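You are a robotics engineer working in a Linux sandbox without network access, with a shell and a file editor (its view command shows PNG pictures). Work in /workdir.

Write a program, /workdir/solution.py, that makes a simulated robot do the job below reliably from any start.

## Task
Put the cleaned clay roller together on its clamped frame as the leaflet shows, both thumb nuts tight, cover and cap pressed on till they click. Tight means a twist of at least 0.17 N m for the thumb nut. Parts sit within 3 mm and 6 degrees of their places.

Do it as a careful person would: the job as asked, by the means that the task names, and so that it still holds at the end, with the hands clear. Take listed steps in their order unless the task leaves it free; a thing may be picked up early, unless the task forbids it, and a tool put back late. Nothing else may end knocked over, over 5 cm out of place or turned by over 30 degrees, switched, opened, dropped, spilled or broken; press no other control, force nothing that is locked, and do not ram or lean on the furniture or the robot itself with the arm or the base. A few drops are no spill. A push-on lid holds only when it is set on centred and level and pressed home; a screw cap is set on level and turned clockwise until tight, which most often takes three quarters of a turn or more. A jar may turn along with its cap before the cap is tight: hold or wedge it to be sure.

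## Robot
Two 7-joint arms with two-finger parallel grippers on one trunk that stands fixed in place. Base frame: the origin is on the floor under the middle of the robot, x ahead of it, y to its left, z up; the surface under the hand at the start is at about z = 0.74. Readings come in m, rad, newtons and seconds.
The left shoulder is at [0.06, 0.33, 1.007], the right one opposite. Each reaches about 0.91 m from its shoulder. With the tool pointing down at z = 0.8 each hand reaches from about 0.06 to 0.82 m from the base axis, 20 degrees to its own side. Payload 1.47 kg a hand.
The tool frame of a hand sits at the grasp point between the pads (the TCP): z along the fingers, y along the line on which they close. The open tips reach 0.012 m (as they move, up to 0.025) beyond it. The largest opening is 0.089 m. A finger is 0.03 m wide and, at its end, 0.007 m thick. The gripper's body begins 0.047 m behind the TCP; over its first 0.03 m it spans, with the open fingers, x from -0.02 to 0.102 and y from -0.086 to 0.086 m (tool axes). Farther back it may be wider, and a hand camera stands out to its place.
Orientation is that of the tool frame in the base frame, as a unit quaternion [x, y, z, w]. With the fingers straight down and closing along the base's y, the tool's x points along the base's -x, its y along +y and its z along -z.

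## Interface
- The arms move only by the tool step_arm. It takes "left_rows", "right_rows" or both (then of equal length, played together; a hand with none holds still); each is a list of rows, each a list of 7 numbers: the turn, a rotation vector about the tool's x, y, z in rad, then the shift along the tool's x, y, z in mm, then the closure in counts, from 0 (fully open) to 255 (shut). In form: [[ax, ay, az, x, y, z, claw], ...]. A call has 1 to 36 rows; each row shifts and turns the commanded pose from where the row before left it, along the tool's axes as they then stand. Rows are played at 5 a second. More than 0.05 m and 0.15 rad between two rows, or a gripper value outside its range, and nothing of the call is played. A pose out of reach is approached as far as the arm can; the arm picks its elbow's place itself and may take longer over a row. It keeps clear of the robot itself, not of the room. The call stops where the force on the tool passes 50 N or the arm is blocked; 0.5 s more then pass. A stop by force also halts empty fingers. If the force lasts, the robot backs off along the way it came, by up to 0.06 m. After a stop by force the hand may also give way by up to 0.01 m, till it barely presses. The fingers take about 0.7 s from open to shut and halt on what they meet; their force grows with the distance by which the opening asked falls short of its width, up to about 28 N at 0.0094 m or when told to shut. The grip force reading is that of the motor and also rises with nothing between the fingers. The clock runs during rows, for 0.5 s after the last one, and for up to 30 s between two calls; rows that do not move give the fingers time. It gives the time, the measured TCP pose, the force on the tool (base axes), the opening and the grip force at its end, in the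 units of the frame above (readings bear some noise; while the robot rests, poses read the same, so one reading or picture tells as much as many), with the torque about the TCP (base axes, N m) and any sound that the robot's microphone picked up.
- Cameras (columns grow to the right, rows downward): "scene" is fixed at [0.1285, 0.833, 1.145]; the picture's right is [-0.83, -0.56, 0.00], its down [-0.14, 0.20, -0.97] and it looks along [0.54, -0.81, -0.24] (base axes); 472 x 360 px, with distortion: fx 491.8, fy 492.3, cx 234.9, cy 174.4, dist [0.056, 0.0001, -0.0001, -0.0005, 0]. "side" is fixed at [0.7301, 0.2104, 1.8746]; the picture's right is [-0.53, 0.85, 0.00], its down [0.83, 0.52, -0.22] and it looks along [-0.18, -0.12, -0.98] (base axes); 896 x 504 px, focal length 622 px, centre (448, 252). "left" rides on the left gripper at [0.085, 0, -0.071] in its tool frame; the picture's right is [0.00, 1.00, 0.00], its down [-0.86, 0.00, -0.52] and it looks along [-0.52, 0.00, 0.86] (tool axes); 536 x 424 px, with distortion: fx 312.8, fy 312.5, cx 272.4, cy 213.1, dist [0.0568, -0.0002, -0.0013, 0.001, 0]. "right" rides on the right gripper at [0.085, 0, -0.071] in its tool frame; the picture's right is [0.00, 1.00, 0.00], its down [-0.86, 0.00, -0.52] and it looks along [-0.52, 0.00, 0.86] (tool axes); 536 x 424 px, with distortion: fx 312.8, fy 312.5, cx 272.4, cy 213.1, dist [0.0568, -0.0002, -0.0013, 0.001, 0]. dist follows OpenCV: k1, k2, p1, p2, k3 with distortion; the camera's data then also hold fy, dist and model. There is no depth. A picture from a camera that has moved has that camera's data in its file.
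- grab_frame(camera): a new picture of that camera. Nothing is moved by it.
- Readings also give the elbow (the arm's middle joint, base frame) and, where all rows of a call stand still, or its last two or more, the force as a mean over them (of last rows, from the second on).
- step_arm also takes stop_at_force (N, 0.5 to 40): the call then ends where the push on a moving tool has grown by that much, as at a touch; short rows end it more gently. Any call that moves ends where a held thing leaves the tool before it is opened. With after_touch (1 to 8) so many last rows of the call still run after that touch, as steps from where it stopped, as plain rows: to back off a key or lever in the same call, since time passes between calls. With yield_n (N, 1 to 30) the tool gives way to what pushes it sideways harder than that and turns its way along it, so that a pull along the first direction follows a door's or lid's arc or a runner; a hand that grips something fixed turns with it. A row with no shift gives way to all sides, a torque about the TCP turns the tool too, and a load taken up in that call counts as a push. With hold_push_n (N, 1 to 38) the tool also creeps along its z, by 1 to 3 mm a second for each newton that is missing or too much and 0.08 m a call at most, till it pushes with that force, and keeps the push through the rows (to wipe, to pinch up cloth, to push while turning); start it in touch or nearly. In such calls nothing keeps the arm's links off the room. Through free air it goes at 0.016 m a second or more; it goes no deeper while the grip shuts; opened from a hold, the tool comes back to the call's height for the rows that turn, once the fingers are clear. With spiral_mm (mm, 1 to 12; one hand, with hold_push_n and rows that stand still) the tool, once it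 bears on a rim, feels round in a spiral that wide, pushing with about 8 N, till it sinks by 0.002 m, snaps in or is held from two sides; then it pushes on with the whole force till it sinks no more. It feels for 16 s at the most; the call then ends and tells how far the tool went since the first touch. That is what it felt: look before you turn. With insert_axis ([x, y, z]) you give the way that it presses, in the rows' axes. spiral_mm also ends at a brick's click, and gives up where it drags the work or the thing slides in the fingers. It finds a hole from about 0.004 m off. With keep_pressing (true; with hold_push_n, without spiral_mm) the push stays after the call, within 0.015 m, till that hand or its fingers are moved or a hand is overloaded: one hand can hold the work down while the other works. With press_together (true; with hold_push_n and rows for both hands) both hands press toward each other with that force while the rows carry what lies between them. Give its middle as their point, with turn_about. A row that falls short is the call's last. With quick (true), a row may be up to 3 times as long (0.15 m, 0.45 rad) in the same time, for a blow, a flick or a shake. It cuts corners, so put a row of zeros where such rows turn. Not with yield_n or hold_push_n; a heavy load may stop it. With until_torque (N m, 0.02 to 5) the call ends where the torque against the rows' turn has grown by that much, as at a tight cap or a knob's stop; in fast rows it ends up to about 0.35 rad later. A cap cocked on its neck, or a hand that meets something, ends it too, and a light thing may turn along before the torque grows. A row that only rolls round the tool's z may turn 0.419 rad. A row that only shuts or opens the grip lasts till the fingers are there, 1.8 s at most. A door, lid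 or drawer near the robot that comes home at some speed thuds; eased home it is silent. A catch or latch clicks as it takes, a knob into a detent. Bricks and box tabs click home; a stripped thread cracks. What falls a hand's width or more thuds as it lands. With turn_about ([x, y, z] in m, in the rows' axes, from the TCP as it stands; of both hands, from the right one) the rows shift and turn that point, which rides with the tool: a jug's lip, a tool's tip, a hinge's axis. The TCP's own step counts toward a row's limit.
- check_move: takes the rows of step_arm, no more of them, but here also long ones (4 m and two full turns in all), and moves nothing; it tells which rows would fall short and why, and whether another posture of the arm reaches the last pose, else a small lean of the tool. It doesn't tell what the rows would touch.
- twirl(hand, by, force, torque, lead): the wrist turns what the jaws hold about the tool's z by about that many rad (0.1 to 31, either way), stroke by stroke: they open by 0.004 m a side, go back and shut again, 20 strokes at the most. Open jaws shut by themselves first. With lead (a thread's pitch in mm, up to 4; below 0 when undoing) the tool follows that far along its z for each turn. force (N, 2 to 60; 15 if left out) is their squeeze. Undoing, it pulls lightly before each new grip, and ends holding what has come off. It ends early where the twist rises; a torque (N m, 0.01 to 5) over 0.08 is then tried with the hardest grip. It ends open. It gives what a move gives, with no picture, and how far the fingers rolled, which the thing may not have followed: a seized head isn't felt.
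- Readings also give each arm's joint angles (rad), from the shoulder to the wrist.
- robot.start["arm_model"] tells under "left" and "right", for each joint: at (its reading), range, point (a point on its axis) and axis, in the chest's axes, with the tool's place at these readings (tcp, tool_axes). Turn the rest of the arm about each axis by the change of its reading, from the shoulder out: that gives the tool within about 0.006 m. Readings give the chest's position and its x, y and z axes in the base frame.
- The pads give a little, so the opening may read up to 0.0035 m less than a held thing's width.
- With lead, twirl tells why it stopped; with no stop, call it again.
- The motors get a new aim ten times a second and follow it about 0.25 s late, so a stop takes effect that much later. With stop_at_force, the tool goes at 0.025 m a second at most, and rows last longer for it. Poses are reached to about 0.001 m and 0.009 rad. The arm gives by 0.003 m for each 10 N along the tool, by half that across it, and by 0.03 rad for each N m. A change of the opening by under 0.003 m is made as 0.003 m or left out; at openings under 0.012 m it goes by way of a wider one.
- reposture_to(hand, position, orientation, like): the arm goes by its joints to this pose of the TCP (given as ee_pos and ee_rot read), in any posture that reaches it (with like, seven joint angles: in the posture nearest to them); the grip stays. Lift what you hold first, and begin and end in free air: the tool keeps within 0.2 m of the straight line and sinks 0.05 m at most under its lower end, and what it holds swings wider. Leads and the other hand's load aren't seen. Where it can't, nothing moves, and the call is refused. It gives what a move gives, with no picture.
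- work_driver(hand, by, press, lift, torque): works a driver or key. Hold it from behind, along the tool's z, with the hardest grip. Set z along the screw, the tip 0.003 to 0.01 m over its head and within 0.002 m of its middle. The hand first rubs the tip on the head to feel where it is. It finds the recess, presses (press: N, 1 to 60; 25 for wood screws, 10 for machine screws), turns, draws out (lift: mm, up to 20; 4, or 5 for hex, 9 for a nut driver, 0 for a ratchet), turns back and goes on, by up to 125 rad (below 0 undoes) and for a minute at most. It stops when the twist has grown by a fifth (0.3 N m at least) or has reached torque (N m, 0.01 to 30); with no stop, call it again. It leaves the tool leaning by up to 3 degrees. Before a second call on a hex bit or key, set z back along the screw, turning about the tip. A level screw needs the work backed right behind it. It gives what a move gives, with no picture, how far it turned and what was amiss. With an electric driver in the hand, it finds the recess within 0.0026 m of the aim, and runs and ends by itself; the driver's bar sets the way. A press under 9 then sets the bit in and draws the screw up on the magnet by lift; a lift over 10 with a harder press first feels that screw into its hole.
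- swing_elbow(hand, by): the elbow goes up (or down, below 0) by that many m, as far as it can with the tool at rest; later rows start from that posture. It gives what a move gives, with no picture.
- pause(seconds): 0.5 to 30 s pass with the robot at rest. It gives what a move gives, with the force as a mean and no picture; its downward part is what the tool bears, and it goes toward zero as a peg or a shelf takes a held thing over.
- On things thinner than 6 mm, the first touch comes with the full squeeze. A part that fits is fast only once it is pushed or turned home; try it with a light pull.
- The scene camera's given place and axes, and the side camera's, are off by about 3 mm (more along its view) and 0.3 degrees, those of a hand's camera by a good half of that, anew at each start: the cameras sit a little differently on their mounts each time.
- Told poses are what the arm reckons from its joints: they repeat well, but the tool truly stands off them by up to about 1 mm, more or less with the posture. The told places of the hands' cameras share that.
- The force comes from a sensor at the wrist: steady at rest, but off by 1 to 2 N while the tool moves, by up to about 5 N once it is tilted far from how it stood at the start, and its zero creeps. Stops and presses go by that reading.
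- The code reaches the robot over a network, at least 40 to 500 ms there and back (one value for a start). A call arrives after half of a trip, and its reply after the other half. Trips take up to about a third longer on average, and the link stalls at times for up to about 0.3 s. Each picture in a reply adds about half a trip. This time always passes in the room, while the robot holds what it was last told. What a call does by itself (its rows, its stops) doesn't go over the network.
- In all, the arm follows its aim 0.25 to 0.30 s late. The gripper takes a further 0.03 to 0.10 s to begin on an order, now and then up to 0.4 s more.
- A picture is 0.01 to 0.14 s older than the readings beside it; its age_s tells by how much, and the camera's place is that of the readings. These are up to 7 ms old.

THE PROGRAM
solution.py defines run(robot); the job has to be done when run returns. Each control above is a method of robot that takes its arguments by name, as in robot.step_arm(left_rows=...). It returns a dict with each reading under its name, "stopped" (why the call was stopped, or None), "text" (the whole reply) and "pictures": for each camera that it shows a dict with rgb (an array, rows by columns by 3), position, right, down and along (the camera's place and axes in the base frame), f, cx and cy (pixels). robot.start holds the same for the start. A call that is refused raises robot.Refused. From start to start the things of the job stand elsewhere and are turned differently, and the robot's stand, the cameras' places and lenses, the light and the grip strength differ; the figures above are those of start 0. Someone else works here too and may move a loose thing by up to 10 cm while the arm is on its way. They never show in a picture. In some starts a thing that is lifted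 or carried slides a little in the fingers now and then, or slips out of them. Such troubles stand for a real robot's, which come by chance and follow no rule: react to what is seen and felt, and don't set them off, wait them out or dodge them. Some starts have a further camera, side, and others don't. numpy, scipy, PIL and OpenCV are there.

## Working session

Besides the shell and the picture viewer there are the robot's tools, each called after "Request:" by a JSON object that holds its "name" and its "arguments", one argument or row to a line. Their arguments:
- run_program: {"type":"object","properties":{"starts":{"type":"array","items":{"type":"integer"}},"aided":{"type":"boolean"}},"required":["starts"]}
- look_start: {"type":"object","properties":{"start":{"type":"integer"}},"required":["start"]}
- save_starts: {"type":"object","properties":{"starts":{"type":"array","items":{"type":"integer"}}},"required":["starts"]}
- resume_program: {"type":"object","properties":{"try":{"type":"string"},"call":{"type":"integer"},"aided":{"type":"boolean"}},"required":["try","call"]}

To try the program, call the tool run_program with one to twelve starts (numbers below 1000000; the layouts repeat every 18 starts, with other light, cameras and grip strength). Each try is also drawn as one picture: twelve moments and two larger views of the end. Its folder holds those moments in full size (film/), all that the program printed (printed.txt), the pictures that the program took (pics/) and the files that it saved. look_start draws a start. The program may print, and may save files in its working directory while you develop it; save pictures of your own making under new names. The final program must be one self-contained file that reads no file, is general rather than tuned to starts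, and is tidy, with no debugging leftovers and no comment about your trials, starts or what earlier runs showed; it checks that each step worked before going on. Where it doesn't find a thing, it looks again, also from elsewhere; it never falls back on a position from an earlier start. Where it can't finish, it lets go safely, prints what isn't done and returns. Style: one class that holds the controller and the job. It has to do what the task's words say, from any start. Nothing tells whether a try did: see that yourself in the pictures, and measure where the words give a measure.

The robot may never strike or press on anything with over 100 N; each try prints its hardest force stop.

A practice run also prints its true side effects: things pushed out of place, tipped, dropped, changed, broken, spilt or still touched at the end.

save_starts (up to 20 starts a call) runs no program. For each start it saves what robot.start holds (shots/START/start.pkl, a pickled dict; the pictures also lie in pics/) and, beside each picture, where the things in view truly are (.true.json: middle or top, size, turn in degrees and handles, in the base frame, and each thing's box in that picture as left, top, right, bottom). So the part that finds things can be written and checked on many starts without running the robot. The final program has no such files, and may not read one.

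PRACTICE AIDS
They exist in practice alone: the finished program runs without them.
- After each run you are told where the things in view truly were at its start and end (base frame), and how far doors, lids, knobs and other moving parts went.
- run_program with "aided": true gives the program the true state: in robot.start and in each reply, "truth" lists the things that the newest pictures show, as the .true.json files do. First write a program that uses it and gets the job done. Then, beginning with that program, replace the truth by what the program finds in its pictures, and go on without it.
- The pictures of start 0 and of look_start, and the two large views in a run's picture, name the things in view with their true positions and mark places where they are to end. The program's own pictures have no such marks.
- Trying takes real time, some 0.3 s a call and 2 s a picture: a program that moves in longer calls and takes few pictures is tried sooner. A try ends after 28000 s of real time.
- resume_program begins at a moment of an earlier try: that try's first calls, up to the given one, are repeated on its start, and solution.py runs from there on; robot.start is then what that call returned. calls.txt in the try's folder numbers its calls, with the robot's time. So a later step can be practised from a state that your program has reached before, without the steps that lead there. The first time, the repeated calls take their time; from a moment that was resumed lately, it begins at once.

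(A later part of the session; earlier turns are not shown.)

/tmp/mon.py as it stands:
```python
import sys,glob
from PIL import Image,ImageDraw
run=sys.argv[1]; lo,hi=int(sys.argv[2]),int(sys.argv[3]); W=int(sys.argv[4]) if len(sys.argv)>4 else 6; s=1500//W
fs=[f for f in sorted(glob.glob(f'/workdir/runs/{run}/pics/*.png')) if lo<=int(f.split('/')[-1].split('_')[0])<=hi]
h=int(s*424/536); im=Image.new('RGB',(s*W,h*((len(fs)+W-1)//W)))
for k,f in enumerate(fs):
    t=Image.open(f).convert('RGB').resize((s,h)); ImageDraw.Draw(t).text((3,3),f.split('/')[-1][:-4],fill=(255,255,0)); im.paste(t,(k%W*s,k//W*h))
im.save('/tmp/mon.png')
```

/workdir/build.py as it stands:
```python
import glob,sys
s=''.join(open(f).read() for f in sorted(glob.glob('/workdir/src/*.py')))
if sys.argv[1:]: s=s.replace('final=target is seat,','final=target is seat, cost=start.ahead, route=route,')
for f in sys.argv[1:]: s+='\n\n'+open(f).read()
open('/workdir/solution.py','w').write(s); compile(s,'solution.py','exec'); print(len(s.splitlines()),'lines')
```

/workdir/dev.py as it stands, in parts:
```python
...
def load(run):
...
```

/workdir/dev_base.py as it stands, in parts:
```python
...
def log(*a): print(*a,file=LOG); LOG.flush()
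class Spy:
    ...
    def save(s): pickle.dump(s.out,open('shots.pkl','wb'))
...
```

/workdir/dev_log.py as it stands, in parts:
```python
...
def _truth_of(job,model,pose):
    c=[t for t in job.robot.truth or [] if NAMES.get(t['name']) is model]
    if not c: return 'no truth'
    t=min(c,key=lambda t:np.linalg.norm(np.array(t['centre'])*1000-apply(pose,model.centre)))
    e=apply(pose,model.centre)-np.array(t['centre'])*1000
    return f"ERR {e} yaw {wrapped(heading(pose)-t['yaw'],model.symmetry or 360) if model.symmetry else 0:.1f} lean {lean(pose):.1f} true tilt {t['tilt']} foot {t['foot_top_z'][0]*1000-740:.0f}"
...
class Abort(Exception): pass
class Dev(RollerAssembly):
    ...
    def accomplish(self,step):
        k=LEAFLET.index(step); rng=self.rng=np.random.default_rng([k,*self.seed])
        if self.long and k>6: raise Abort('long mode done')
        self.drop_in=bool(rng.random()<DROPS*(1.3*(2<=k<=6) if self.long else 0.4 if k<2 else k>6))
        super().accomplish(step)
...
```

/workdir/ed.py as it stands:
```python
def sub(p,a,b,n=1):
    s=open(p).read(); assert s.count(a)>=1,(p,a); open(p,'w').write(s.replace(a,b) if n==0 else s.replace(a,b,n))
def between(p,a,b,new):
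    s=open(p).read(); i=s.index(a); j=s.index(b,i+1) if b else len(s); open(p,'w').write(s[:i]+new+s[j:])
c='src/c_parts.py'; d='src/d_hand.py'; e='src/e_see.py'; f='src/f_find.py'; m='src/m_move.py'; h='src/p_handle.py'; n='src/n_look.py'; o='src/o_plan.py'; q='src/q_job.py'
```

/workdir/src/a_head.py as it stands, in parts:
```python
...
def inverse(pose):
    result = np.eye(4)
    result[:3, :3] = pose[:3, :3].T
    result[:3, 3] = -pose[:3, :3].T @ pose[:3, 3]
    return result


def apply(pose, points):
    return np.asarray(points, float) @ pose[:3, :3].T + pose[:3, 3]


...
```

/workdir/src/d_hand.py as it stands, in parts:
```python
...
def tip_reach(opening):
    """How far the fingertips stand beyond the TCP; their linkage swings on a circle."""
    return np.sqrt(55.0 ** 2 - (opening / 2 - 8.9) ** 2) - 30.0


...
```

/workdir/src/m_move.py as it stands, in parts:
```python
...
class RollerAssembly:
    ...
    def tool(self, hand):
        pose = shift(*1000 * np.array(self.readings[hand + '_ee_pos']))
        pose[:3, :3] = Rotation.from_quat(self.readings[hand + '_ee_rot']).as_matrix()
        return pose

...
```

View /tmp/mon.png

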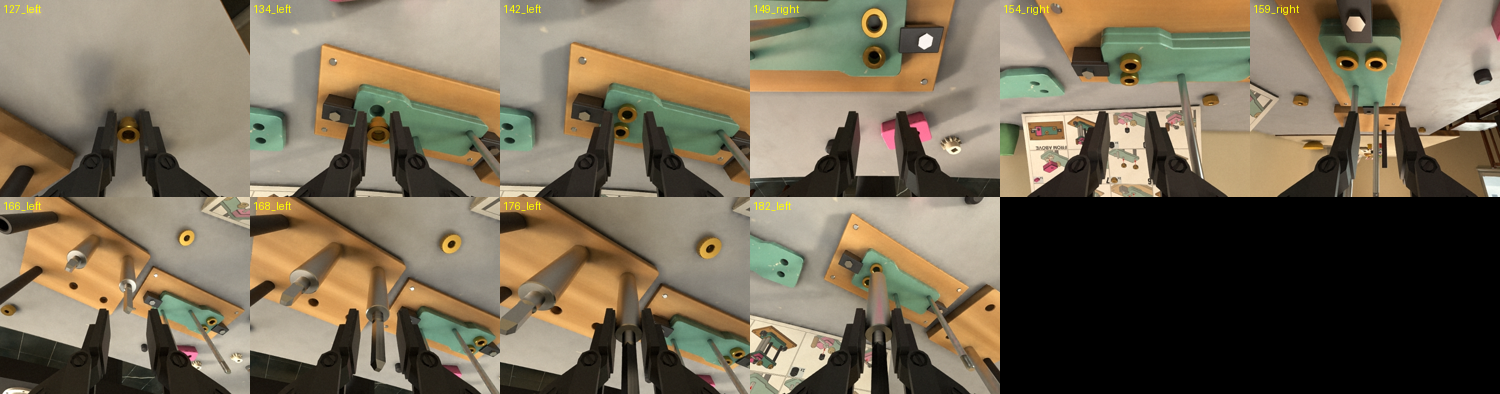

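Request:
{"name": "run_program", "arguments": {
  "starts": [5003,5108,5213,5318,5423,5528,5633,5738,5843]
}}

```text
start 5003: the program ran to its end; ended at 1108 s after 436 calls; force stops 0; side effects: none; picture: runs/027_start5003/film.png
truly, at the start (base frame, m): roller bush middle [0.461, 0.338, 0.748], turned -149.0 degrees; long roller middle [0.683, 0.341, 0.83], turned -94.0 degrees; roller gear middle [0.745, -0.049, 0.748], turned -33.0 degrees; roller bush middle [0.775, 0.297, 0.748], turned -123.0 degrees; short roller middle [0.687, 0.408, 0.818], turned -94.0 degrees; roller gear middle [0.516, -0.219, 0.748], turned -82.0 degrees; spacer tube middle [0.692, 0.475, 0.815], turned -94.0 degrees; spacer tube middle [0.592, 0.482, 0.815], turned -94.0 degrees; roller side plate middle [0.681, -0.344, 0.746], turned -166.0 degrees; roller hand crank middle [0.547, -0.092, 0.761], turned -11.0 degrees; thumb nut middle [0.557, 0.162, 0.748], turned 56.0 degrees; thumb nut middle [0.457, 0.256, 0.748], turned -99.0 degrees; gear cover middle [0.806, 0.005, 0.75], turned -1.0 degrees; shaft cap middle [0.442, 0.124, 0.748], turned -56.0 degrees; roller parts board middle [0.637, 0.409, 0.76], turned -94.0 degrees
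truly, at the end (base frame, m): roller bush middle [0.632, 0.043, 0.77], turned 30.0 degrees; long roller middle [0.632, 0.043, 0.847], turned 91.0 degrees; roller gear middle [0.633, 0.043, 0.899], turned -89.0 degrees; roller bush middle [0.658, 0.043, 0.769], turned -119.0 degrees; short roller middle [0.658, 0.044, 0.835], turned -75.0 degrees; roller gear middle [0.658, 0.044, 0.899], turned 15.0 degrees; spacer tube middle [0.658, 0.097, 0.824], turned 165.0 degrees; spacer tube middle [0.632, 0.152, 0.824], turned -135.0 degrees; roller side plate middle [0.645, 0.094, 0.885], turned -90.0 degrees; roller hand crank middle [0.633, 0.016, 0.933], turned -90.0 degrees; thumb nut middle [0.658, 0.098, 0.899], turned -72.0 degrees; thumb nut middle [0.632, 0.152, 0.899], turned 8.0 degrees; gear cover middle [0.645, 0.043, 0.901], turned -90.0 degrees; shaft cap middle [0.632, 0.043, 0.93], turned 80.0 degrees; wrapped clay bar middle [0.535, -0.61, 0.749], turned -82.0 degrees; candle packet middle [0.645, -0.61, 0.749], turned -100.0 degrees
truly, parts that move: pink mailer left inner wall turns from 90 (shut) to 0 (open) degrees: 0 at the start, 0 to 0 on the way, 0 at the end
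The clay roller is put together.

start 5108: the program ran to its end; ended at 1117 s after 422 calls; force stops 0; side effects: none; picture: runs/027_start5108/film.png
truly, at the start (base frame, m): roller bush middle [0.457, 0.343, 0.748], turned 57.0 degrees; long roller middle [0.752, 0.29, 0.83], turned -82.0 degrees; roller gear middle [0.536, -0.095, 0.748], turned -179.0 degrees; roller bush middle [0.699, 0.014, 0.76], turned -147.0 degrees; short roller middle [0.743, 0.356, 0.818], turned -82.0 degrees; roller gear middle [0.425, -0.045, 0.748], turned 66.0 degrees; spacer tube middle [0.733, 0.423, 0.815], turned -82.0 degrees; spacer tube middle [0.634, 0.408, 0.815], turned -82.0 degrees; roller side plate middle [0.547, -0.29, 0.746], turned 152.0 degrees; roller hand crank middle [0.472, 0.033, 0.761], turned -167.0 degrees; thumb nut middle [0.548, 0.07, 0.748], turned 69.0 degrees; thumb nut middle [0.485, 0.215, 0.748], turned 69.0 degrees; gear cover middle [0.732, -0.08, 0.75], turned -37.0 degrees; shaft cap middle [0.486, 0.118, 0.748], turned -7.0 degrees
truly, at the end (base frame, m): roller bush middle [0.633, 0.043, 0.769], turned -154.0 degrees; long roller middle [0.633, 0.043, 0.847], turned -179.0 degrees; roller gear middle [0.633, 0.043, 0.899], turned -179.0 degrees; roller bush middle [0.658, 0.043, 0.769], turned -119.0 degrees; short roller middle [0.658, 0.043, 0.835], turned -76.0 degrees; roller gear middle [0.658, 0.043, 0.899], turned 105.0 degrees; spacer tube middle [0.632, 0.152, 0.824], turned -135.0 degrees; spacer tube middle [0.659, 0.098, 0.824], turned 166.0 degrees; roller side plate middle [0.645, 0.094, 0.885], turned -90.0 degrees; roller hand crank middle [0.634, 0.016, 0.933], turned -90.0 degrees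; thumb nut middle [0.658, 0.098, 0.899], turned 43.0 degrees; thumb nut middle [0.632, 0.152, 0.899], turned 70.0 degrees; gear cover middle [0.646, 0.043, 0.901], turned -90.0 degrees; shaft cap middle [0.633, 0.043, 0.93], turned -98.0 degrees; wrapped clay bar middle [0.535, -0.61, 0.749], turned -82.0 degrees; pink mailer left inner wall middle [0.55, -0.722, 0.741], turned to 0.0 degrees (shut 90.0, open 0.0)
truly, parts that move: pink mailer left inner wall turns from 90 (shut) to 0 (open) degrees: 0 at the start, 0 to 0 on the way, 0 at the end
The clay roller is put together.

start 5213: the program ran to its end; ended at 1372 s after 512 calls; force stops 0; side effects: none; picture: runs/027_start5213/film.png
truly, at the start (base frame, m): roller bush middle [0.788, 0.182, 0.748], turned -177.0 degrees; long roller middle [0.665, 0.358, 0.83], turned -90.0 degrees; roller gear middle [0.48, -0.142, 0.748], turned -172.0 degrees; roller bush middle [0.716, 0.365, 0.748], turned 13.0 degrees; short roller middle [0.665, 0.425, 0.818], turned -90.0 degrees; roller gear middle [0.708, -0.009, 0.748], turned -82.0 degrees; spacer tube middle [0.665, 0.492, 0.815], turned -90.0 degrees; spacer tube middle [0.565, 0.492, 0.815], turned -90.0 degrees; roller side plate middle [0.698, -0.155, 0.758], turned 123.0 degrees; roller hand crank middle [0.551, -0.137, 0.761], turned -51.0 degrees; thumb nut middle [0.44, 0.323, 0.748], turned -19.0 degrees; thumb nut middle [0.51, 0.106, 0.748], turned 80.0 degrees; gear cover middle [0.449, 0.048, 0.75], turned 16.0 degrees; shaft cap middle [0.738, 0.228, 0.748], turned -165.0 degrees; roller parts board middle [0.615, 0.422, 0.76], turned -90.0 degrees
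truly, at the end (base frame, m): roller bush middle [0.658, 0.092, 0.77], turned -119.0 degrees; long roller middle [0.633, 0.093, 0.847], turned 180.0 degrees; roller gear middle [0.658, 0.093, 0.899], turned -165.0 degrees; roller bush middle [0.633, 0.093, 0.77], turned -136.0 degrees; short roller middle [0.658, 0.092, 0.835], turned -76.0 degrees; roller gear middle [0.633, 0.093, 0.899], turned -90.0 degrees; spacer tube middle [0.658, 0.148, 0.824], turned 15.0 degrees; spacer tube middle [0.632, 0.202, 0.824], turned 130.0 degrees; roller side plate middle [0.646, 0.144, 0.885], turned -90.0 degrees; roller hand crank middle [0.634, 0.066, 0.933], turned -89.0 degrees; thumb nut middle [0.632, 0.202, 0.899], turned 119.0 degrees; thumb nut middle [0.658, 0.148, 0.899], turned 10.0 degrees; gear cover middle [0.646, 0.093, 0.901], turned -90.0 degrees; shaft cap middle [0.633, 0.093, 0.93], turned 149.0 degrees; wrapped clay bar middle [0.535, -0.56, 0.749], turned -82.0 degrees; pink mailer left front ear middle [0.465, -0.745, 0.741], turned to -0.0 degrees (shut 90.0, open 0.0)
truly, parts that move: pink mailer left inner wall turns from 90 (shut) to 0 (open) degrees: 0 at the start, 0 to 0 on the way, 0 at the end; pink mailer left front ear turns from 90 (shut) to 0 (open) degrees: -0 at the start, -0 to -0 on the way, -0 at the end
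The spacer tube needs another try: it has slipped out.
The thumb nut needs another try: it has slipped out.
The clay roller is put together.

start 5318: the program ran to its end; ended at 1107 s after 430 calls; force stops 0; side effects: none; picture: runs/027_start5318/film.png
truly, at the start (base frame, m): roller bush middle [0.686, 0.268, 0.748], turned -144.0 degrees; long roller middle [0.537, 0.311, 0.83], turned -84.0 degrees; roller gear middle [0.488, -0.063, 0.748], turned -9.0 degrees; roller bush middle [0.509, 0.118, 0.748], turned 141.0 degrees; short roller middle [0.53, 0.377, 0.818], turned -84.0 degrees; roller gear middle [0.41, -0.12, 0.748], turned -38.0 degrees; spacer tube middle [0.523, 0.444, 0.815], turned -84.0 degrees; spacer tube middle [0.423, 0.433, 0.815], turned -84.0 degrees; roller side plate middle [0.77, -0.234, 0.752], turned 173.0 degrees; roller hand crank middle [0.552, -0.189, 0.761], turned 61.0 degrees; thumb nut middle [0.674, 0.154, 0.748], turned -2.0 degrees; thumb nut middle [0.73, 0.081, 0.748], turned -180.0 degrees; gear cover middle [0.416, 0.099, 0.75], turned 9.0 degrees; shaft cap middle [0.74, 0.179, 0.748], turned -38.0 degrees; roller parts board middle [0.481, 0.369, 0.76], turned -84.0 degrees
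truly, at the end (base frame, m): roller bush middle [0.582, 0.043, 0.77], turned -54.0 degrees; long roller middle [0.583, 0.043, 0.847], turned 89.0 degrees; roller gear middle [0.583, 0.043, 0.899], turned 89.0 degrees; roller bush middle [0.608, 0.043, 0.769], turned 28.0 degrees; short roller middle [0.608, 0.043, 0.835], turned 13.0 degrees; roller gear middle [0.608, 0.043, 0.899], turned -75.0 degrees; spacer tube middle [0.608, 0.098, 0.824], turned 45.0 degrees; spacer tube middle [0.582, 0.152, 0.824], turned 150.0 degrees; roller side plate middle [0.595, 0.094, 0.885], turned -90.0 degrees; roller hand crank middle [0.583, 0.016, 0.933], turned -91.0 degrees; thumb nut middle [0.608, 0.098, 0.899], turned -116.0 degrees; thumb nut middle [0.582, 0.152, 0.899], turned -27.0 degrees; gear cover middle [0.595, 0.043, 0.901], turned -90.0 degrees; shaft cap middle [0.583, 0.043, 0.93], turned -23.0 degrees; wrapped clay bar middle [0.485, -0.61, 0.749], turned -82.0 degrees; pink mailer left inner wall middle [0.5, -0.722, 0.741], turned to 0.0 degrees (shut 90.0, open 0.0)
truly, parts that move: pink mailer left inner wall turns from 90 (shut) to 0 (open) degrees: 0 at the start, 0 to 0 on the way, 0 at the end
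The clay roller is put together.

start 5423: the program ran to its end; ended at 1120 s after 406 calls; force stops 0; side effects: none; picture: runs/027_start5423/film.png
truly, at the start (base frame, m): roller bush middle [0.662, 0.094, 0.748], turned -39.0 degrees; long roller middle [0.497, 0.2, 0.83], turned -96.0 degrees; roller gear middle [0.349, -0.318, 0.748], turned -117.0 degrees; roller bush middle [0.404, -0.048, 0.748], turned 64.0 degrees; short roller middle [0.504, 0.266, 0.818], turned -96.0 degrees; roller gear middle [0.367, -0.174, 0.748], turned -140.0 degrees; spacer tube middle [0.512, 0.333, 0.815], turned -96.0 degrees; spacer tube middle [0.412, 0.344, 0.815], turned -96.0 degrees; roller side plate middle [0.612, -0.251, 0.757], turned 40.0 degrees; roller hand crank middle [0.421, -0.315, 0.761], turned -94.0 degrees; thumb nut middle [0.375, -0.105, 0.748], turned 94.0 degrees; thumb nut middle [0.395, 0.12, 0.748], turned 164.0 degrees; gear cover middle [0.636, -0.045, 0.75], turned 18.0 degrees; shaft cap middle [0.664, -0.111, 0.748], turned 150.0 degrees; roller parts board middle [0.454, 0.269, 0.76], turned -96.0 degrees; cheek rest middle [0.61, -0.285, 0.746], turned -90.0 degrees
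truly, at the end (base frame, m): roller bush middle [0.533, -0.057, 0.77], turned 111.0 degrees; long roller middle [0.533, -0.057, 0.847], turned -92.0 degrees; roller gear middle [0.559, -0.057, 0.899], turned -164.0 degrees; roller bush middle [0.558, -0.057, 0.769], turned -89.0 degrees; short roller middle [0.558, -0.057, 0.835], turned 17.0 degrees; roller gear middle [0.533, -0.057, 0.899], turned -91.0 degrees; spacer tube middle [0.558, -0.002, 0.824], turned 105.0 degrees; spacer tube middle [0.532, 0.051, 0.824], turned -151.0 degrees; roller side plate middle [0.545, -0.006, 0.885], turned -90.0 degrees; roller hand crank middle [0.533, -0.083, 0.933], turned -91.0 degrees; thumb nut middle [0.532, 0.052, 0.899], turned -38.0 degrees; thumb nut middle [0.558, -0.002, 0.899], turned -168.0 degrees; gear cover middle [0.546, -0.057, 0.901], turned -90.0 degrees; shaft cap middle [0.533, -0.057, 0.93], turned -60.0 degrees; wrapped clay bar middle [0.435, -0.71, 0.749], turned -82.0 degrees; candle packet middle [0.545, -0.71, 0.749], turned -100.0 degrees
The clay roller is put together.

start 5528: the program ran to its end; ended at 1220 s after 421 calls; force stops 0; side effects: none; picture: runs/027_start5528/film.png
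truly, at the start (base frame, m): roller bush middle [0.751, 0.211, 0.748], turned 45.0 degrees; long roller middle [0.767, 0.358, 0.83], turned -82.0 degrees; roller gear middle [0.698, -0.1, 0.748], turned -26.0 degrees; roller bush middle [0.481, 0.329, 0.748], turned -55.0 degrees; short roller middle [0.757, 0.424, 0.818], turned -82.0 degrees; roller gear middle [0.525, -0.242, 0.748], turned -95.0 degrees; spacer tube middle [0.748, 0.491, 0.815], turned -82.0 degrees; spacer tube middle [0.649, 0.476, 0.815], turned -82.0 degrees; roller side plate middle [0.665, -0.331, 0.746], turned -174.0 degrees; roller hand crank middle [0.5, -0.012, 0.761], turned -47.0 degrees; thumb nut middle [0.492, 0.137, 0.748], turned 80.0 degrees; thumb nut middle [0.566, 0.432, 0.748], turned -72.0 degrees; gear cover middle [0.46, -0.108, 0.75], turned 118.0 degrees; shaft cap middle [0.518, -0.305, 0.748], turned 13.0 degrees; roller parts board middle [0.708, 0.415, 0.76], turned -82.0 degrees
truly, at the end (base frame, m): roller bush middle [0.657, 0.042, 0.769], turned 148.0 degrees; long roller middle [0.633, 0.043, 0.847], turned -90.0 degrees; roller gear middle [0.633, 0.043, 0.899], turned -90.0 degrees; roller bush middle [0.633, 0.042, 0.77], turned 84.0 degrees; short roller middle [0.658, 0.042, 0.835], turned -76.0 degrees; roller gear middle [0.658, 0.042, 0.899], turned -75.0 degrees; spacer tube middle [0.632, 0.152, 0.824], turned -75.0 degrees; spacer tube middle [0.659, 0.098, 0.824], turned -46.0 degrees; roller side plate middle [0.646, 0.094, 0.885], turned -90.0 degrees; roller hand crank middle [0.633, 0.016, 0.933], turned -90.0 degrees; thumb nut middle [0.658, 0.098, 0.899], turned -174.0 degrees; thumb nut middle [0.632, 0.152, 0.899], turned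 50.0 degrees; gear cover middle [0.646, 0.043, 0.901], turned -90.0 degrees; shaft cap middle [0.634, 0.043, 0.93], turned -32.0 degrees; wrapped clay bar middle [0.535, -0.61, 0.749], turned -82.0 degrees
truly, parts that move: pink mailer left inner wall turns from 90 (shut) to 0 (open) degrees: 0 at the start, 0 to 0 on the way, 0 at the end
The clay roller is put together.

start 5633: the program ran to its end; ended at 1250 s after 492 calls; force stops 0; side effects: none; picture: runs/027_start5633/film.png
truly, at the start (base frame, m): roller bush middle [0.461, 0.338, 0.748], turned -149.0 degrees; long roller middle [0.683, 0.341, 0.83], turned -94.0 degrees; roller gear middle [0.745, -0.049, 0.748], turned -33.0 degrees; roller bush middle [0.775, 0.297, 0.748], turned -123.0 degrees; short roller middle [0.687, 0.408, 0.818], turned -94.0 degrees; roller gear middle [0.516, -0.219, 0.748], turned -82.0 degrees; spacer tube middle [0.692, 0.475, 0.815], turned -94.0 degrees; spacer tube middle [0.592, 0.482, 0.815], turned -94.0 degrees; roller side plate middle [0.681, -0.344, 0.746], turned -166.0 degrees; roller hand crank middle [0.547, -0.092, 0.761], turned -11.0 degrees; thumb nut middle [0.557, 0.162, 0.748], turned 56.0 degrees; thumb nut middle [0.457, 0.256, 0.748], turned -99.0 degrees; gear cover middle [0.806, 0.005, 0.75], turned -1.0 degrees; shaft cap middle [0.442, 0.124, 0.748], turned -56.0 degrees
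truly, at the end (base frame, m): roller bush middle [0.633, 0.043, 0.77], turned 136.0 degrees; long roller middle [0.633, 0.043, 0.847], turned -90.0 degrees; roller gear middle [0.632, 0.043, 0.899], turned -90.0 degrees; roller bush middle [0.657, 0.043, 0.769], turned -124.0 degrees; short roller middle [0.657, 0.043, 0.835], turned -164.0 degrees; roller gear middle [0.657, 0.043, 0.899], turned 14.0 degrees; spacer tube middle [0.658, 0.098, 0.824], turned 91.0 degrees; spacer tube middle [0.632, 0.152, 0.824], turned -90.0 degrees; roller side plate middle [0.645, 0.094, 0.885], turned -90.0 degrees; roller hand crank middle [0.632, 0.016, 0.933], turned -90.0 degrees; thumb nut middle [0.658, 0.098, 0.899], turned 49.0 degrees; thumb nut middle [0.632, 0.152, 0.899], turned 174.0 degrees; gear cover middle [0.645, 0.043, 0.901], turned -90.0 degrees; shaft cap middle [0.632, 0.043, 0.93], turned 48.0 degrees; wrapped clay bar middle [0.535, -0.61, 0.749], turned -82.0 degrees; pink mailer left inner wall middle [0.55, -0.722, 0.741], turned to 0.0 degrees (shut 90.0, open 0.0)
truly, parts that move: pink mailer left inner wall turns from 90 (shut) to 0 (open) degrees: 0 at the start, 0 to 0 on the way, 0 at the end
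The gear needs another try: it lies otherwise than planned.
The cap needs another try: it has slipped out.
The clay roller is put together.

start 5738: the program ran to its end; ended at 1718 s after 600 calls; force stops 0; side effects: none; picture: runs/027_start5738/film.png
truly, at the start (base frame, m): roller bush middle [0.457, 0.343, 0.748], turned 57.0 degrees; long roller middle [0.752, 0.29, 0.83], turned -82.0 degrees; roller gear middle [0.536, -0.095, 0.748], turned -179.0 degrees; roller bush middle [0.699, 0.014, 0.76], turned -147.0 degrees; short roller middle [0.743, 0.357, 0.818], turned -82.0 degrees; roller gear middle [0.425, -0.045, 0.748], turned 66.0 degrees; spacer tube middle [0.733, 0.423, 0.815], turned -82.0 degrees; spacer tube middle [0.634, 0.408, 0.815], turned -82.0 degrees; roller side plate middle [0.548, -0.29, 0.746], turned 152.0 degrees; roller hand crank middle [0.472, 0.033, 0.761], turned -167.0 degrees; thumb nut middle [0.548, 0.07, 0.748], turned 69.0 degrees; thumb nut middle [0.485, 0.215, 0.748], turned 69.0 degrees; gear cover middle [0.732, -0.08, 0.75], turned -37.0 degrees; shaft cap middle [0.486, 0.118, 0.748], turned -7.0 degrees
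truly, at the end (base frame, m): roller bush middle [0.633, 0.043, 0.77], turned 145.0 degrees; long roller middle [0.633, 0.043, 0.847], turned -91.0 degrees; roller gear middle [0.633, 0.043, 0.899], turned 179.0 degrees; roller bush middle [0.657, 0.043, 0.769], turned -129.0 degrees; short roller middle [0.657, 0.044, 0.835], turned -75.0 degrees; roller gear middle [0.658, 0.043, 0.899], turned 15.0 degrees; spacer tube middle [0.632, 0.152, 0.824], turned -45.0 degrees; spacer tube middle [0.658, 0.098, 0.824], turned -44.0 degrees; roller side plate middle [0.645, 0.094, 0.885], turned -90.0 degrees; roller hand crank middle [0.633, 0.017, 0.933], turned -91.0 degrees; thumb nut middle [0.658, 0.098, 0.899], turned 34.0 degrees; thumb nut middle [0.632, 0.152, 0.899], turned 118.0 degrees; gear cover middle [0.646, 0.043, 0.901], turned -90.0 degrees; shaft cap middle [0.633, 0.043, 0.93], turned -98.0 degrees; wrapped clay bar middle [0.535, -0.61, 0.749], turned -82.0 degrees; pink mailer left inner wall middle [0.55, -0.722, 0.741], turned to 0.0 degrees (shut 90.0, open 0.0)
truly, parts that move: pink mailer left inner wall turns from 90 (shut) to 0 (open) degrees: 0 at the start, 0 to 0 on the way, 0 at the end
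The bush needs another try: it does not seem to be home.
The long roller needs another try: it does not seem to be home.
The long roller needs another try: it has slipped out.
The thumb nut needs another try: it is not where it was seen.
The cover needs another try: it has slipped out.
The cap needs another try: it has slipped out.
The clay roller is put together.

start 5843: the program ran to its end; ended at 1040 s after 405 calls; force stops 0; side effects: none; picture: runs/027_start5843/film.png
truly, at the start (base frame, m): roller bush middle [0.788, 0.182, 0.748], turned -177.0 degrees; long roller middle [0.665, 0.358, 0.83], turned -90.0 degrees; roller gear middle [0.48, -0.142, 0.748], turned -172.0 degrees; roller bush middle [0.716, 0.365, 0.748], turned 13.0 degrees; short roller middle [0.665, 0.425, 0.818], turned -90.0 degrees; roller gear middle [0.708, -0.009, 0.748], turned -82.0 degrees; spacer tube middle [0.665, 0.492, 0.815], turned -90.0 degrees; spacer tube middle [0.565, 0.492, 0.815], turned -90.0 degrees; roller side plate middle [0.698, -0.155, 0.758], turned 123.0 degrees; roller hand crank middle [0.551, -0.137, 0.761], turned -51.0 degrees; thumb nut middle [0.44, 0.323, 0.748], turned -19.0 degrees; thumb nut middle [0.51, 0.106, 0.748], turned 80.0 degrees; gear cover middle [0.449, 0.048, 0.75], turned 16.0 degrees; shaft cap middle [0.738, 0.228, 0.748], turned -165.0 degrees
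truly, at the end (base frame, m): roller bush middle [0.657, 0.092, 0.77], turned -120.0 degrees; long roller middle [0.633, 0.092, 0.847], turned -179.0 degrees; roller gear middle [0.658, 0.093, 0.899], turned -76.0 degrees; roller bush middle [0.633, 0.092, 0.77], turned -120.0 degrees; short roller middle [0.658, 0.092, 0.835], turned -167.0 degrees; roller gear middle [0.633, 0.093, 0.899], turned -89.0 degrees; spacer tube middle [0.659, 0.148, 0.824], turned -15.0 degrees; spacer tube middle [0.632, 0.201, 0.824], turned -91.0 degrees; roller side plate middle [0.646, 0.144, 0.885], turned -90.0 degrees; roller hand crank middle [0.633, 0.066, 0.933], turned -90.0 degrees; thumb nut middle [0.632, 0.202, 0.899], turned 1.0 degrees; thumb nut middle [0.658, 0.148, 0.899], turned 55.0 degrees; gear cover middle [0.646, 0.093, 0.901], turned -90.0 degrees; shaft cap middle [0.633, 0.093, 0.93], turned 149.0 degrees; wrapped clay bar middle [0.535, -0.56, 0.749], turned -82.0 degrees; pink mailer left inner wall middle [0.55, -0.672, 0.741], turned to 0.0 degrees (shut 90.0, open 0.0)
truly, parts that move: pink mailer left inner wall turns from 90 (shut) to 0 (open) degrees: 0 at the start, 0 to 0 on the way, 0 at the end; pink mailer left front ear turns from 90 (shut) to 0 (open) degrees: -0 at the start, -0 to -0 on the way, -0 at the end
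The clay roller is put together.
```

```bash
cd /workdir; python3 /tmp/mon.py 027_start5738 105 290 7
```

```text
(no output)
```

View /tmp/mon.png

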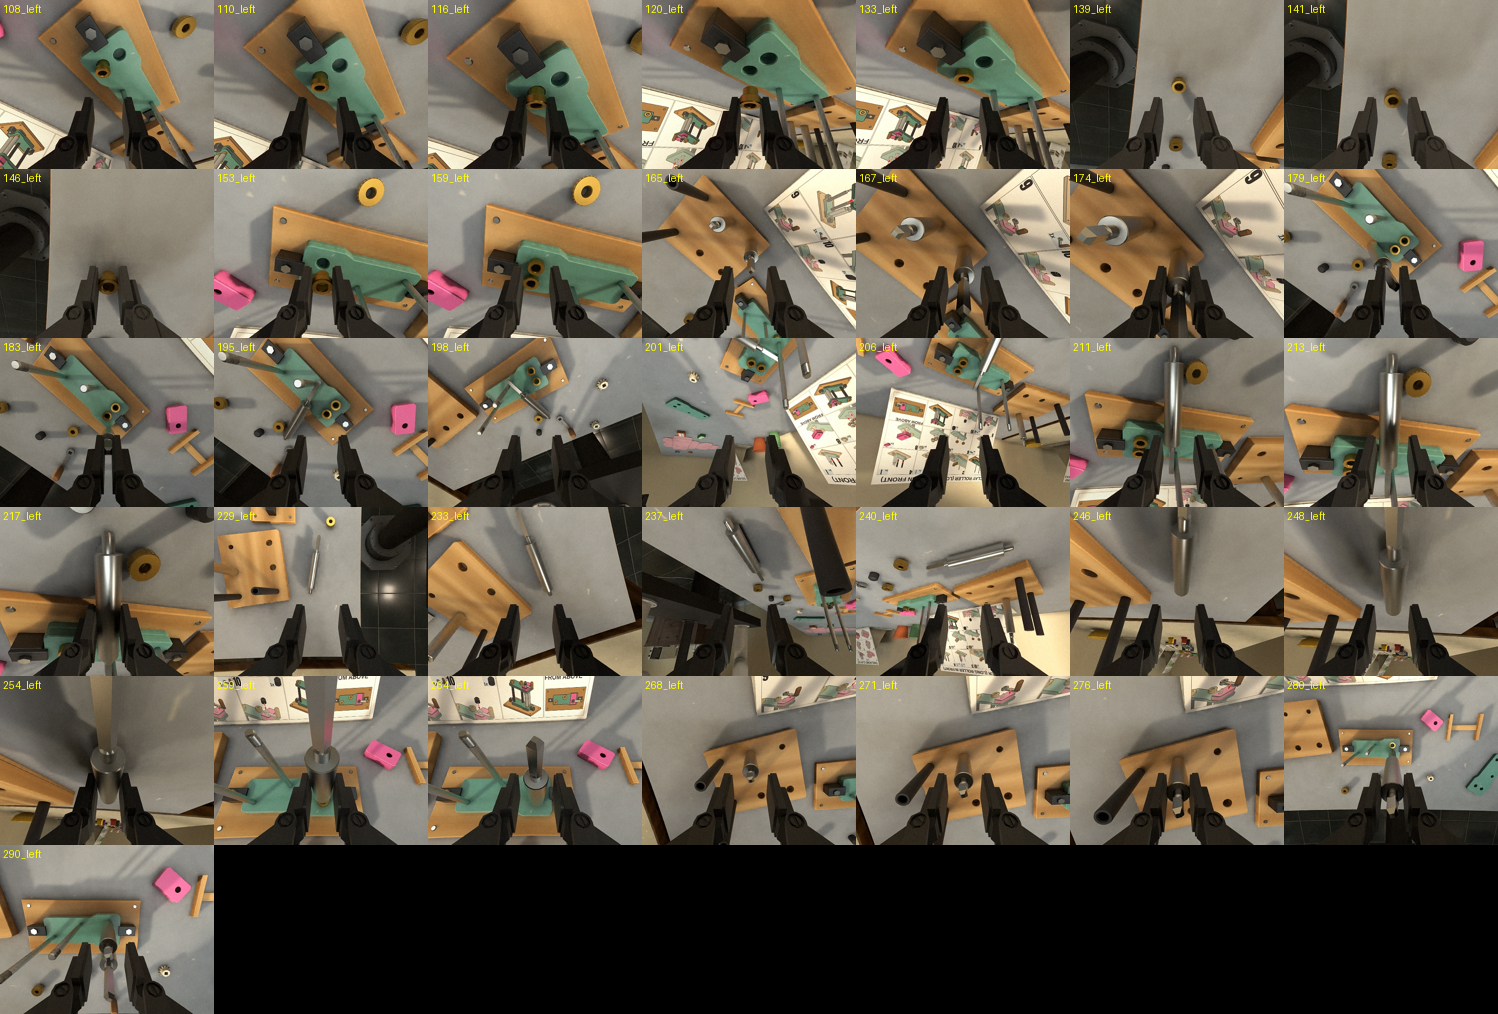

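```bash
cd /workdir; ls runs/027_start5738/pics/*.png | xargs -n1 basename | head -45 | tr '\n' ' '; python3 - <<'P'
from PIL import Image,ImageDraw
import glob,json
fs=sorted(glob.glob('runs/027_start5738/pics/*.png'))
sel=[f for f in fs if 55<=int(f.split('/')[-1].split('_')[0])<=106 or int(f.split('/')[-1].split('_')[0]) in (174,179,183,195)]
W=4; s=375; h=int(s*424/536); im=Image.new('RGB',(s*W,h*((len(sel)+W-1)//W)))
for k,f in enumerate(sel):
    t=Image.open(f).convert('RGB').resize((s,h)); ImageDraw.Draw(t).text((3,3),f.split('/')[-1][:-4],fill=(255,255,0)); im.paste(t,(k%W*s,k//W*h))
    j=json.load(open(f[:-4]+'.json')); print(f[-14:],j['position'],j['along'])
im.save('/tmp/mon.png')
P
sed -n 50,100p runs/027_start5738/calls.txt | tr '\n' ';'
```

```text
000_left.png 000_right.png 000_scene.png 000_side.png 018_left.png 021_left.png 025_left.png 028_left.png 032_left.png 039_right.png 042_right.png 046_right.png 049_right.png 053_right.png 064_left.png 067_left.png 072_left.png 076_left.png 089_left.png 095_left.png 100_left.png 103_left.png 108_left.png 110_left.png 116_left.png 120_left.png 133_left.png 139_left.png 141_left.png 146_left.png 153_left.png 159_left.png 165_left.png 167_left.png 174_left.png 179_left.png 183_left.png 195_left.png 198_left.png 201_left.png 206_left.png 211_left.png 213_left.png 217_left.png 229_left.png s/064_left.png [0.6057, -0.0087, 0.8899] [0.6945, 0.185, -0.6954]
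s/067_left.png [0.6064, -0.0093, 0.8611] [0.6944, 0.1847, -0.6955]
s/072_left.png [0.6062, -0.0097, 0.8347] [0.6976, 0.1899, -0.6909]
s/076_left.png [0.5897, -0.0233, 0.8775] [0.502, 0.5035, -0.7032]
s/089_left.png [0.5926, -0.0206, 0.8759] [0.5088, 0.4994, -0.7013]
s/095_left.png [0.6926, 0.0643, 0.911] [-0.4491, -0.2627, -0.854]
s/100_left.png [0.5627, -0.0108, 0.8636] [0.7928, 0.4596, -0.4004]
s/103_left.png [0.658, -0.0405, 0.8894] [-0.0004, 0.7759, -0.6308]
s/174_left.png [0.7872, 0.3387, 0.9568] [-0.165, -0.2287, -0.9595]
s/179_left.png [0.6734, 0.0875, 1.0096] [-0.2036, -0.1918, -0.9601]
s/183_left.png [0.6749, 0.0861, 1.0315] [-0.1896, -0.2066, -0.9598]
s/195_left.png [0.6767, 0.0818, 1.0169] [-0.2474, -0.1795, -0.9522]
50 136.4 s grab_frame;51 141.3 s step_arm;52 141.6 s grab_frame;53 145.5 s step_arm;54 148.3 s step_arm;55 149.5 s step_arm;56 149.8 s grab_frame;57 152.7 s step_arm;58 153.0 s check_move;59 156.6 s step_arm;60 156.8 s grab_frame;61 158.9 s step_arm;62 160.4 s step_arm;63 162.0 s step_arm;64 163.6 s step_arm;65 165.5 s step_arm;66 171.1 s step_arm;67 172.5 s step_arm;68 175.3 s step_arm;69 176.9 s step_arm;70 179.5 s step_arm;71 179.8 s grab_frame;72 180.4 s check_move;73 188.4 s step_arm;74 190.8 s step_arm;75 191.0 s grab_frame;76 191.5 s check_move;77 199.5 s step_arm;78 201.9 s step_arm;79 202.1 s grab_frame;80 202.6 s check_move;81 206.8 s step_arm;82 207.1 s grab_frame;83 228.4 s step_arm;84 228.7 s check_move;85 232.0 s step_arm;86 232.3 s grab_frame;87 237.9 s step_arm;88 238.2 s grab_frame;89 243.0 s step_arm;90 244.6 s step_arm;91 247.3 s step_arm;92 248.5 s step_arm;93 248.8 s grab_frame;94 251.8 s step_arm;95 252.0 s check_move;96 255.2 s step_arm;97 255.5 s grab_frame;98 257.5 s step_arm;99 259.1 s step_arm;100 260.7 s step_arm;xargs: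 basename: terminated by signal 13
```

View /tmp/mon.png

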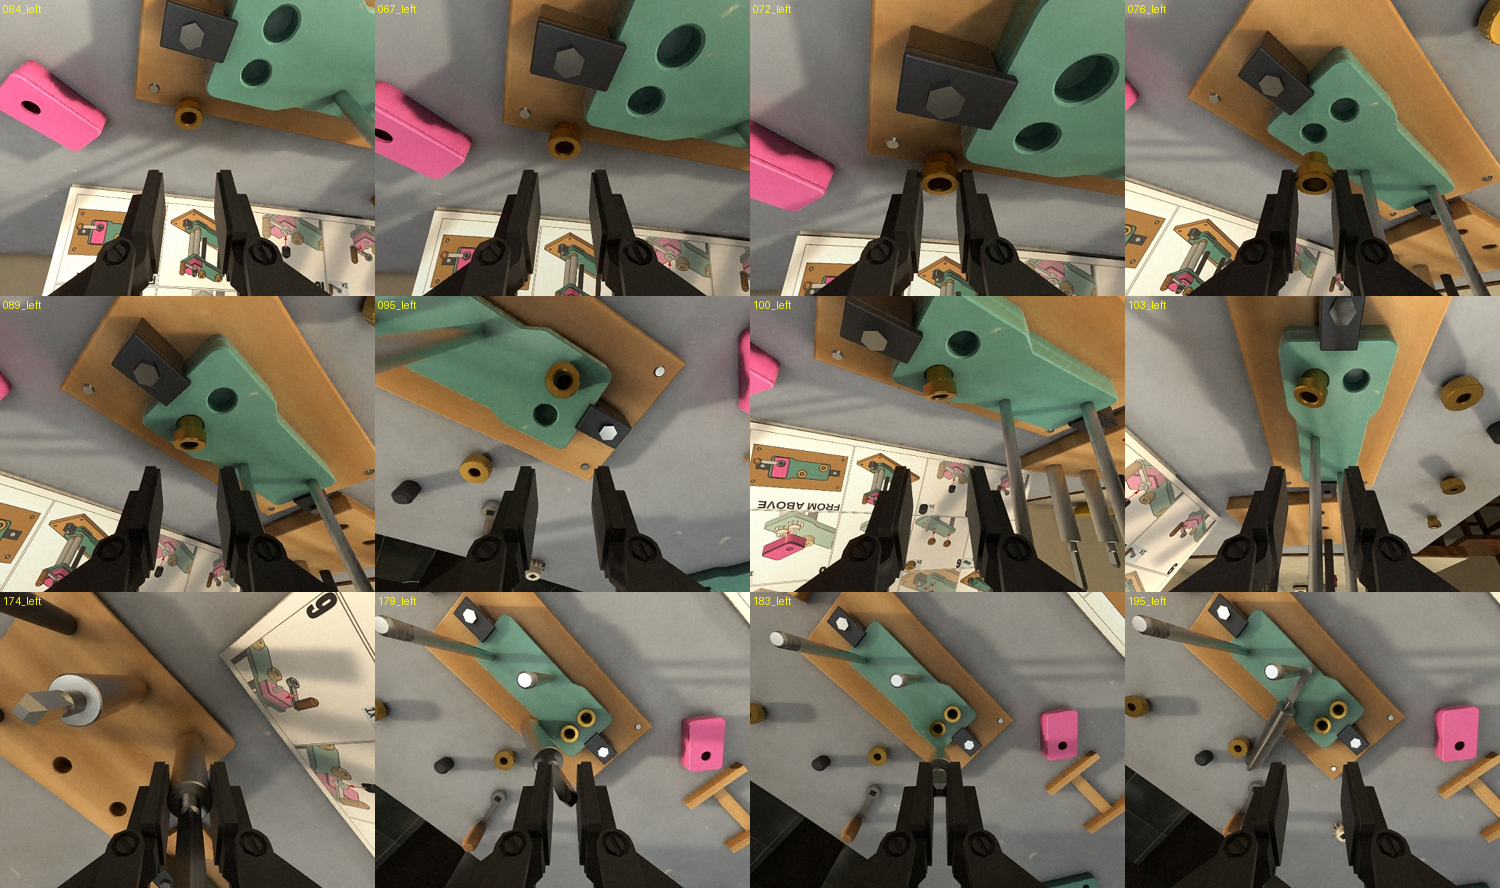

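```bash
cd /workdir; export OMP_NUM_THREADS=1 PYTHONPATH=.:$PYTHONPATH; cat dev_cfg.py; cat dev_base.py | head -70; tail -15 dev_log.py | cut -c1-260
```

```text
DROPS=0.5; LONG_SHARE=0.0; STOP_MIN=75
import pickle,time,traceback
np.set_printoptions(precision=2,suppress=True,linewidth=200)
LOG=open('log.txt','w')
def log(*a): print(*a,file=LOG); LOG.flush()
class Spy:
    def __init__(s,robot): s._r=robot; s.out=[]; s.n=0; s.tag=''; s.st=dict(robot.start); s.truth=robot.start.get('truth')
    def __getattr__(s,name):
        f=getattr(s._r,name)
        if name in('start','Refused'): return f
        def g(**k):
            s.n+=1
            try: o=f(**k)
            except s._r.Refused as e: log(f'#{s.n}',name,'REFUSED',e); raise
            if o.get('truth'): s.truth=o['truth']
            if name=='grab_frame':
                c=k['camera']; p=dict(o['pictures'][c]); p.update(hand=c,tag=s.tag,st={a:v for a,v in s.st.items() if a not in('pictures','text','truth','arm_model')},truth=o.get('truth')); s.out.append(p); log(f'#{s.n} snap',len(s.out)-1,c,s.tag)
            elif name=='check_move':
                if 'short' in o['text']: log(f'#{s.n} check',o['text'])
            else:
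                s.st.update(o); hs=[k['hand']] if 'hand' in k else [h for h in HANDS if h+'_rows' in k]
                args={a:(len(b) if a.endswith('rows') else np.round(b,2).tolist() if isinstance(b,(list,float)) else b) for a,b in k.items() if a not in('hand','position','orientation','like')}
                extra=[l for l in o['text'].split('\n') if not l.startswith(('left_','right_','chest','clock','left joints','right joints'))]
                for h in hs: log(f'#{s.n}',name if name!='step_arm' else '',' '.join(f'{a}={b}' for a,b in args.items()),f"t={o['clock']}",np.array(o[h+'_ee_pos'])*1000,'F',o[h+'_ft_force'],'T',o[h+'_wrist_torque'],'w',round(o[h+'_opening']*1000,1),*(['q',np.degrees(o[h+'_joint angles']).round().astype(int).tolist()] if args.get(h+'_rows',99)>12 and len(args)==1 or name!='step_arm' else []),*(['|',*extra] if extra else []))
            return o
        return g
    def save(s): pickle.dump(s.out,open('shots.pkl','wb'))
NAMES={'roller bush':BUSH,'long roller':LONG_ROLLER,'short roller':SHORT_ROLLER,'spacer tube':TUBE,'roller side plate':PLATE,'thumb nut':NUT,'roller gear':GEAR,'gear cover':COVER,'roller hand crank':CRANK,'shaft cap':CAP,'roller parts board':BOARD}
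def true_pose(t):
    m=NAMES[t['name']]; T=shift(*np.array(t['centre'])*1000)@turn(Z,t['yaw'])
    if m is BOARD or not t['tilt']: T[2,3]=t['foot_top_z'][0]*1000; return T@shift(-m.centre[0],0,0)
    return T@shift(*-m.centre)
def in_frame(job,pose):
    T=inverse(job.frame.pose)@pose; return f'{T[:3,3]} yaw {heading(T):.1f} lean {lean(T):.1f}'
def tell_truth(job,model):
    for t in job.robot.truth or []:
        if NAMES.get(t['name']) is model: log('   TRUE',t['name'],in_frame(job,true_pose(t)),'tilt',t['tilt'])
_wrap('recheck',after=lambda s,r,dt,part,shot:log('  recheck',_truth_of(s,part.model,part.pose)))
_wrap('scrutinise',after=lambda s,r,dt,part:log('  scrutiny',part.model.name,part.state,apply(part.pose,part.model.centre),_truth_of(s,part.model,part.pose),f'{dt:.0f}s'))
def _load(s,r,dt,hand,**k): p=s.loads[hand]; log('  inhand',_truth_of(s,p.model,r.tool@inverse(p.grasp)))
_wrap('inspect_load',after=_load); _wrap('pick'); _wrap('drag_out'); _wrap('screw_tight')
_wrap('touch',after=lambda s,r,dt,*a,**k:log('  touch',r,'tilt',180-lean(s.tool(r[0]))))
_wrap('install'); _wrap('search',after=lambda s,r,dt,t:log('  found',t.model.name,t.pose[:3,3],_truth_of(s,t.model,t.pose),f'{dt:.0f}s'))
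_wrap('lower',after=lambda s,r,dt,*a,**k:log(f'  lower left {r:.1f}'))
_wrap('is_seated',after=lambda s,r,dt,hand,part,step,seat:log('  seated',r,(inverse(seat)@part.pose)[:3,3],in_frame(s,part.pose),_truth_of(s,part.model,part.pose)))
_wrap('survey',after=lambda s,r,dt:log('survey',f'{dt:.0f}s',[(t.model.name,t.state if t.pose is None else t.pose[:3,3].round().tolist()) for t in s.things],len(s.clutter)))
def run(robot):
    job=Dev(Spy(robot))
    try: job.work()
    except Abort as e: log('ABORT',e); print('ABORT',e)
    except Exception: log(traceback.format_exc()); print(traceback.format_exc()[-400:])
    job.robot.save(); pickle.dump(_STATES,open('states.pkl','wb'))
```

```bash
cd /workdir; export OMP_NUM_THREADS=1 PYTHONPATH=.:$PYTHONPATH; echo "DROPS=0.0; LONG_SHARE=0.0; STOP_MIN=25; LAST_STEP=2" > dev_cfg.py
python3 - <<'P'
from ed import *
sub('dev_log.py',"        if self.long and k>6: raise Abort('long mode done')","        if self.long and k>6 or k>globals().get('LAST_STEP',99): raise Abort('long mode done')")
sub('dev_log.py',"log('  inhand',_truth_of(s,p.model,r.tool@inverse(p.grasp)))","log('  inhand',_truth_of(s,p.model,r.tool@inverse(p.grasp)),'w',round(p.width,1),'tip',apply(p.grasp,(0,0,tip_reach(p.width))).round(1))")
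P
python3 build.py dev_base.py dev_cfg.py dev_log.py
```

```text
2150 lines
```

Request:
{"name": "run_program", "arguments": {
  "starts": [5738],
  "aided": true
}}

```text
start 5738: the program ran to its end; ended at 470 s after 185 calls; force stops 0; side effects: none; picture: runs/028_start5738/film.png
truly, at the start (base frame, m): roller bush middle [0.457, 0.343, 0.748], turned 57.0 degrees; long roller middle [0.752, 0.29, 0.83], turned -82.0 degrees; roller gear middle [0.536, -0.095, 0.748], turned -179.0 degrees; roller bush middle [0.699, 0.014, 0.76], turned -147.0 degrees; short roller middle [0.743, 0.357, 0.818], turned -82.0 degrees; roller gear middle [0.425, -0.045, 0.748], turned 66.0 degrees; spacer tube middle [0.733, 0.423, 0.815], turned -82.0 degrees; spacer tube middle [0.634, 0.408, 0.815], turned -82.0 degrees; roller side plate middle [0.548, -0.29, 0.746], turned 152.0 degrees; roller hand crank middle [0.472, 0.033, 0.761], turned -167.0 degrees; thumb nut middle [0.548, 0.07, 0.748], turned 69.0 degrees; thumb nut middle [0.485, 0.215, 0.748], turned 69.0 degrees; gear cover middle [0.732, -0.08, 0.75], turned -37.0 degrees; shaft cap middle [0.486, 0.118, 0.748], turned -7.0 degrees
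truly, at the end (base frame, m): roller bush middle [0.632, 0.043, 0.769], turned 0.0 degrees; long roller middle [0.632, 0.043, 0.847], turned 1.0 degrees; roller gear middle [0.536, -0.095, 0.748], turned -179.0 degrees; roller bush middle [0.657, 0.042, 0.77], turned -117.0 degrees; short roller middle [0.743, 0.357, 0.818], turned -82.0 degrees; roller gear middle [0.425, -0.045, 0.748], turned 66.0 degrees; spacer tube middle [0.733, 0.423, 0.815], turned -82.0 degrees; spacer tube middle [0.634, 0.409, 0.815], turned -82.0 degrees; roller side plate middle [0.548, -0.29, 0.746], turned 152.0 degrees; roller hand crank middle [0.472, 0.033, 0.761], turned -167.0 degrees; thumb nut middle [0.548, 0.07, 0.748], turned 69.0 degrees; thumb nut middle [0.485, 0.215, 0.748], turned 69.0 degrees; gear cover middle [0.732, -0.08, 0.75], turned -37.0 degrees; shaft cap middle [0.486, 0.118, 0.748], turned -7.0 degrees; cheek rest middle [0.71, -0.185, 0.746], turned -90.0 degrees; roller leaflet middle [0.927, 0.131, 0.873], turned -87.0 degrees
truly, parts that move: pink mailer left inner wall turns from 90 (shut) to 0 (open) degrees: 0 at the start, 0 to 0 on the way, 0 at the end
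The bush needs another try: it has slipped out.
ABORT long mode done
```

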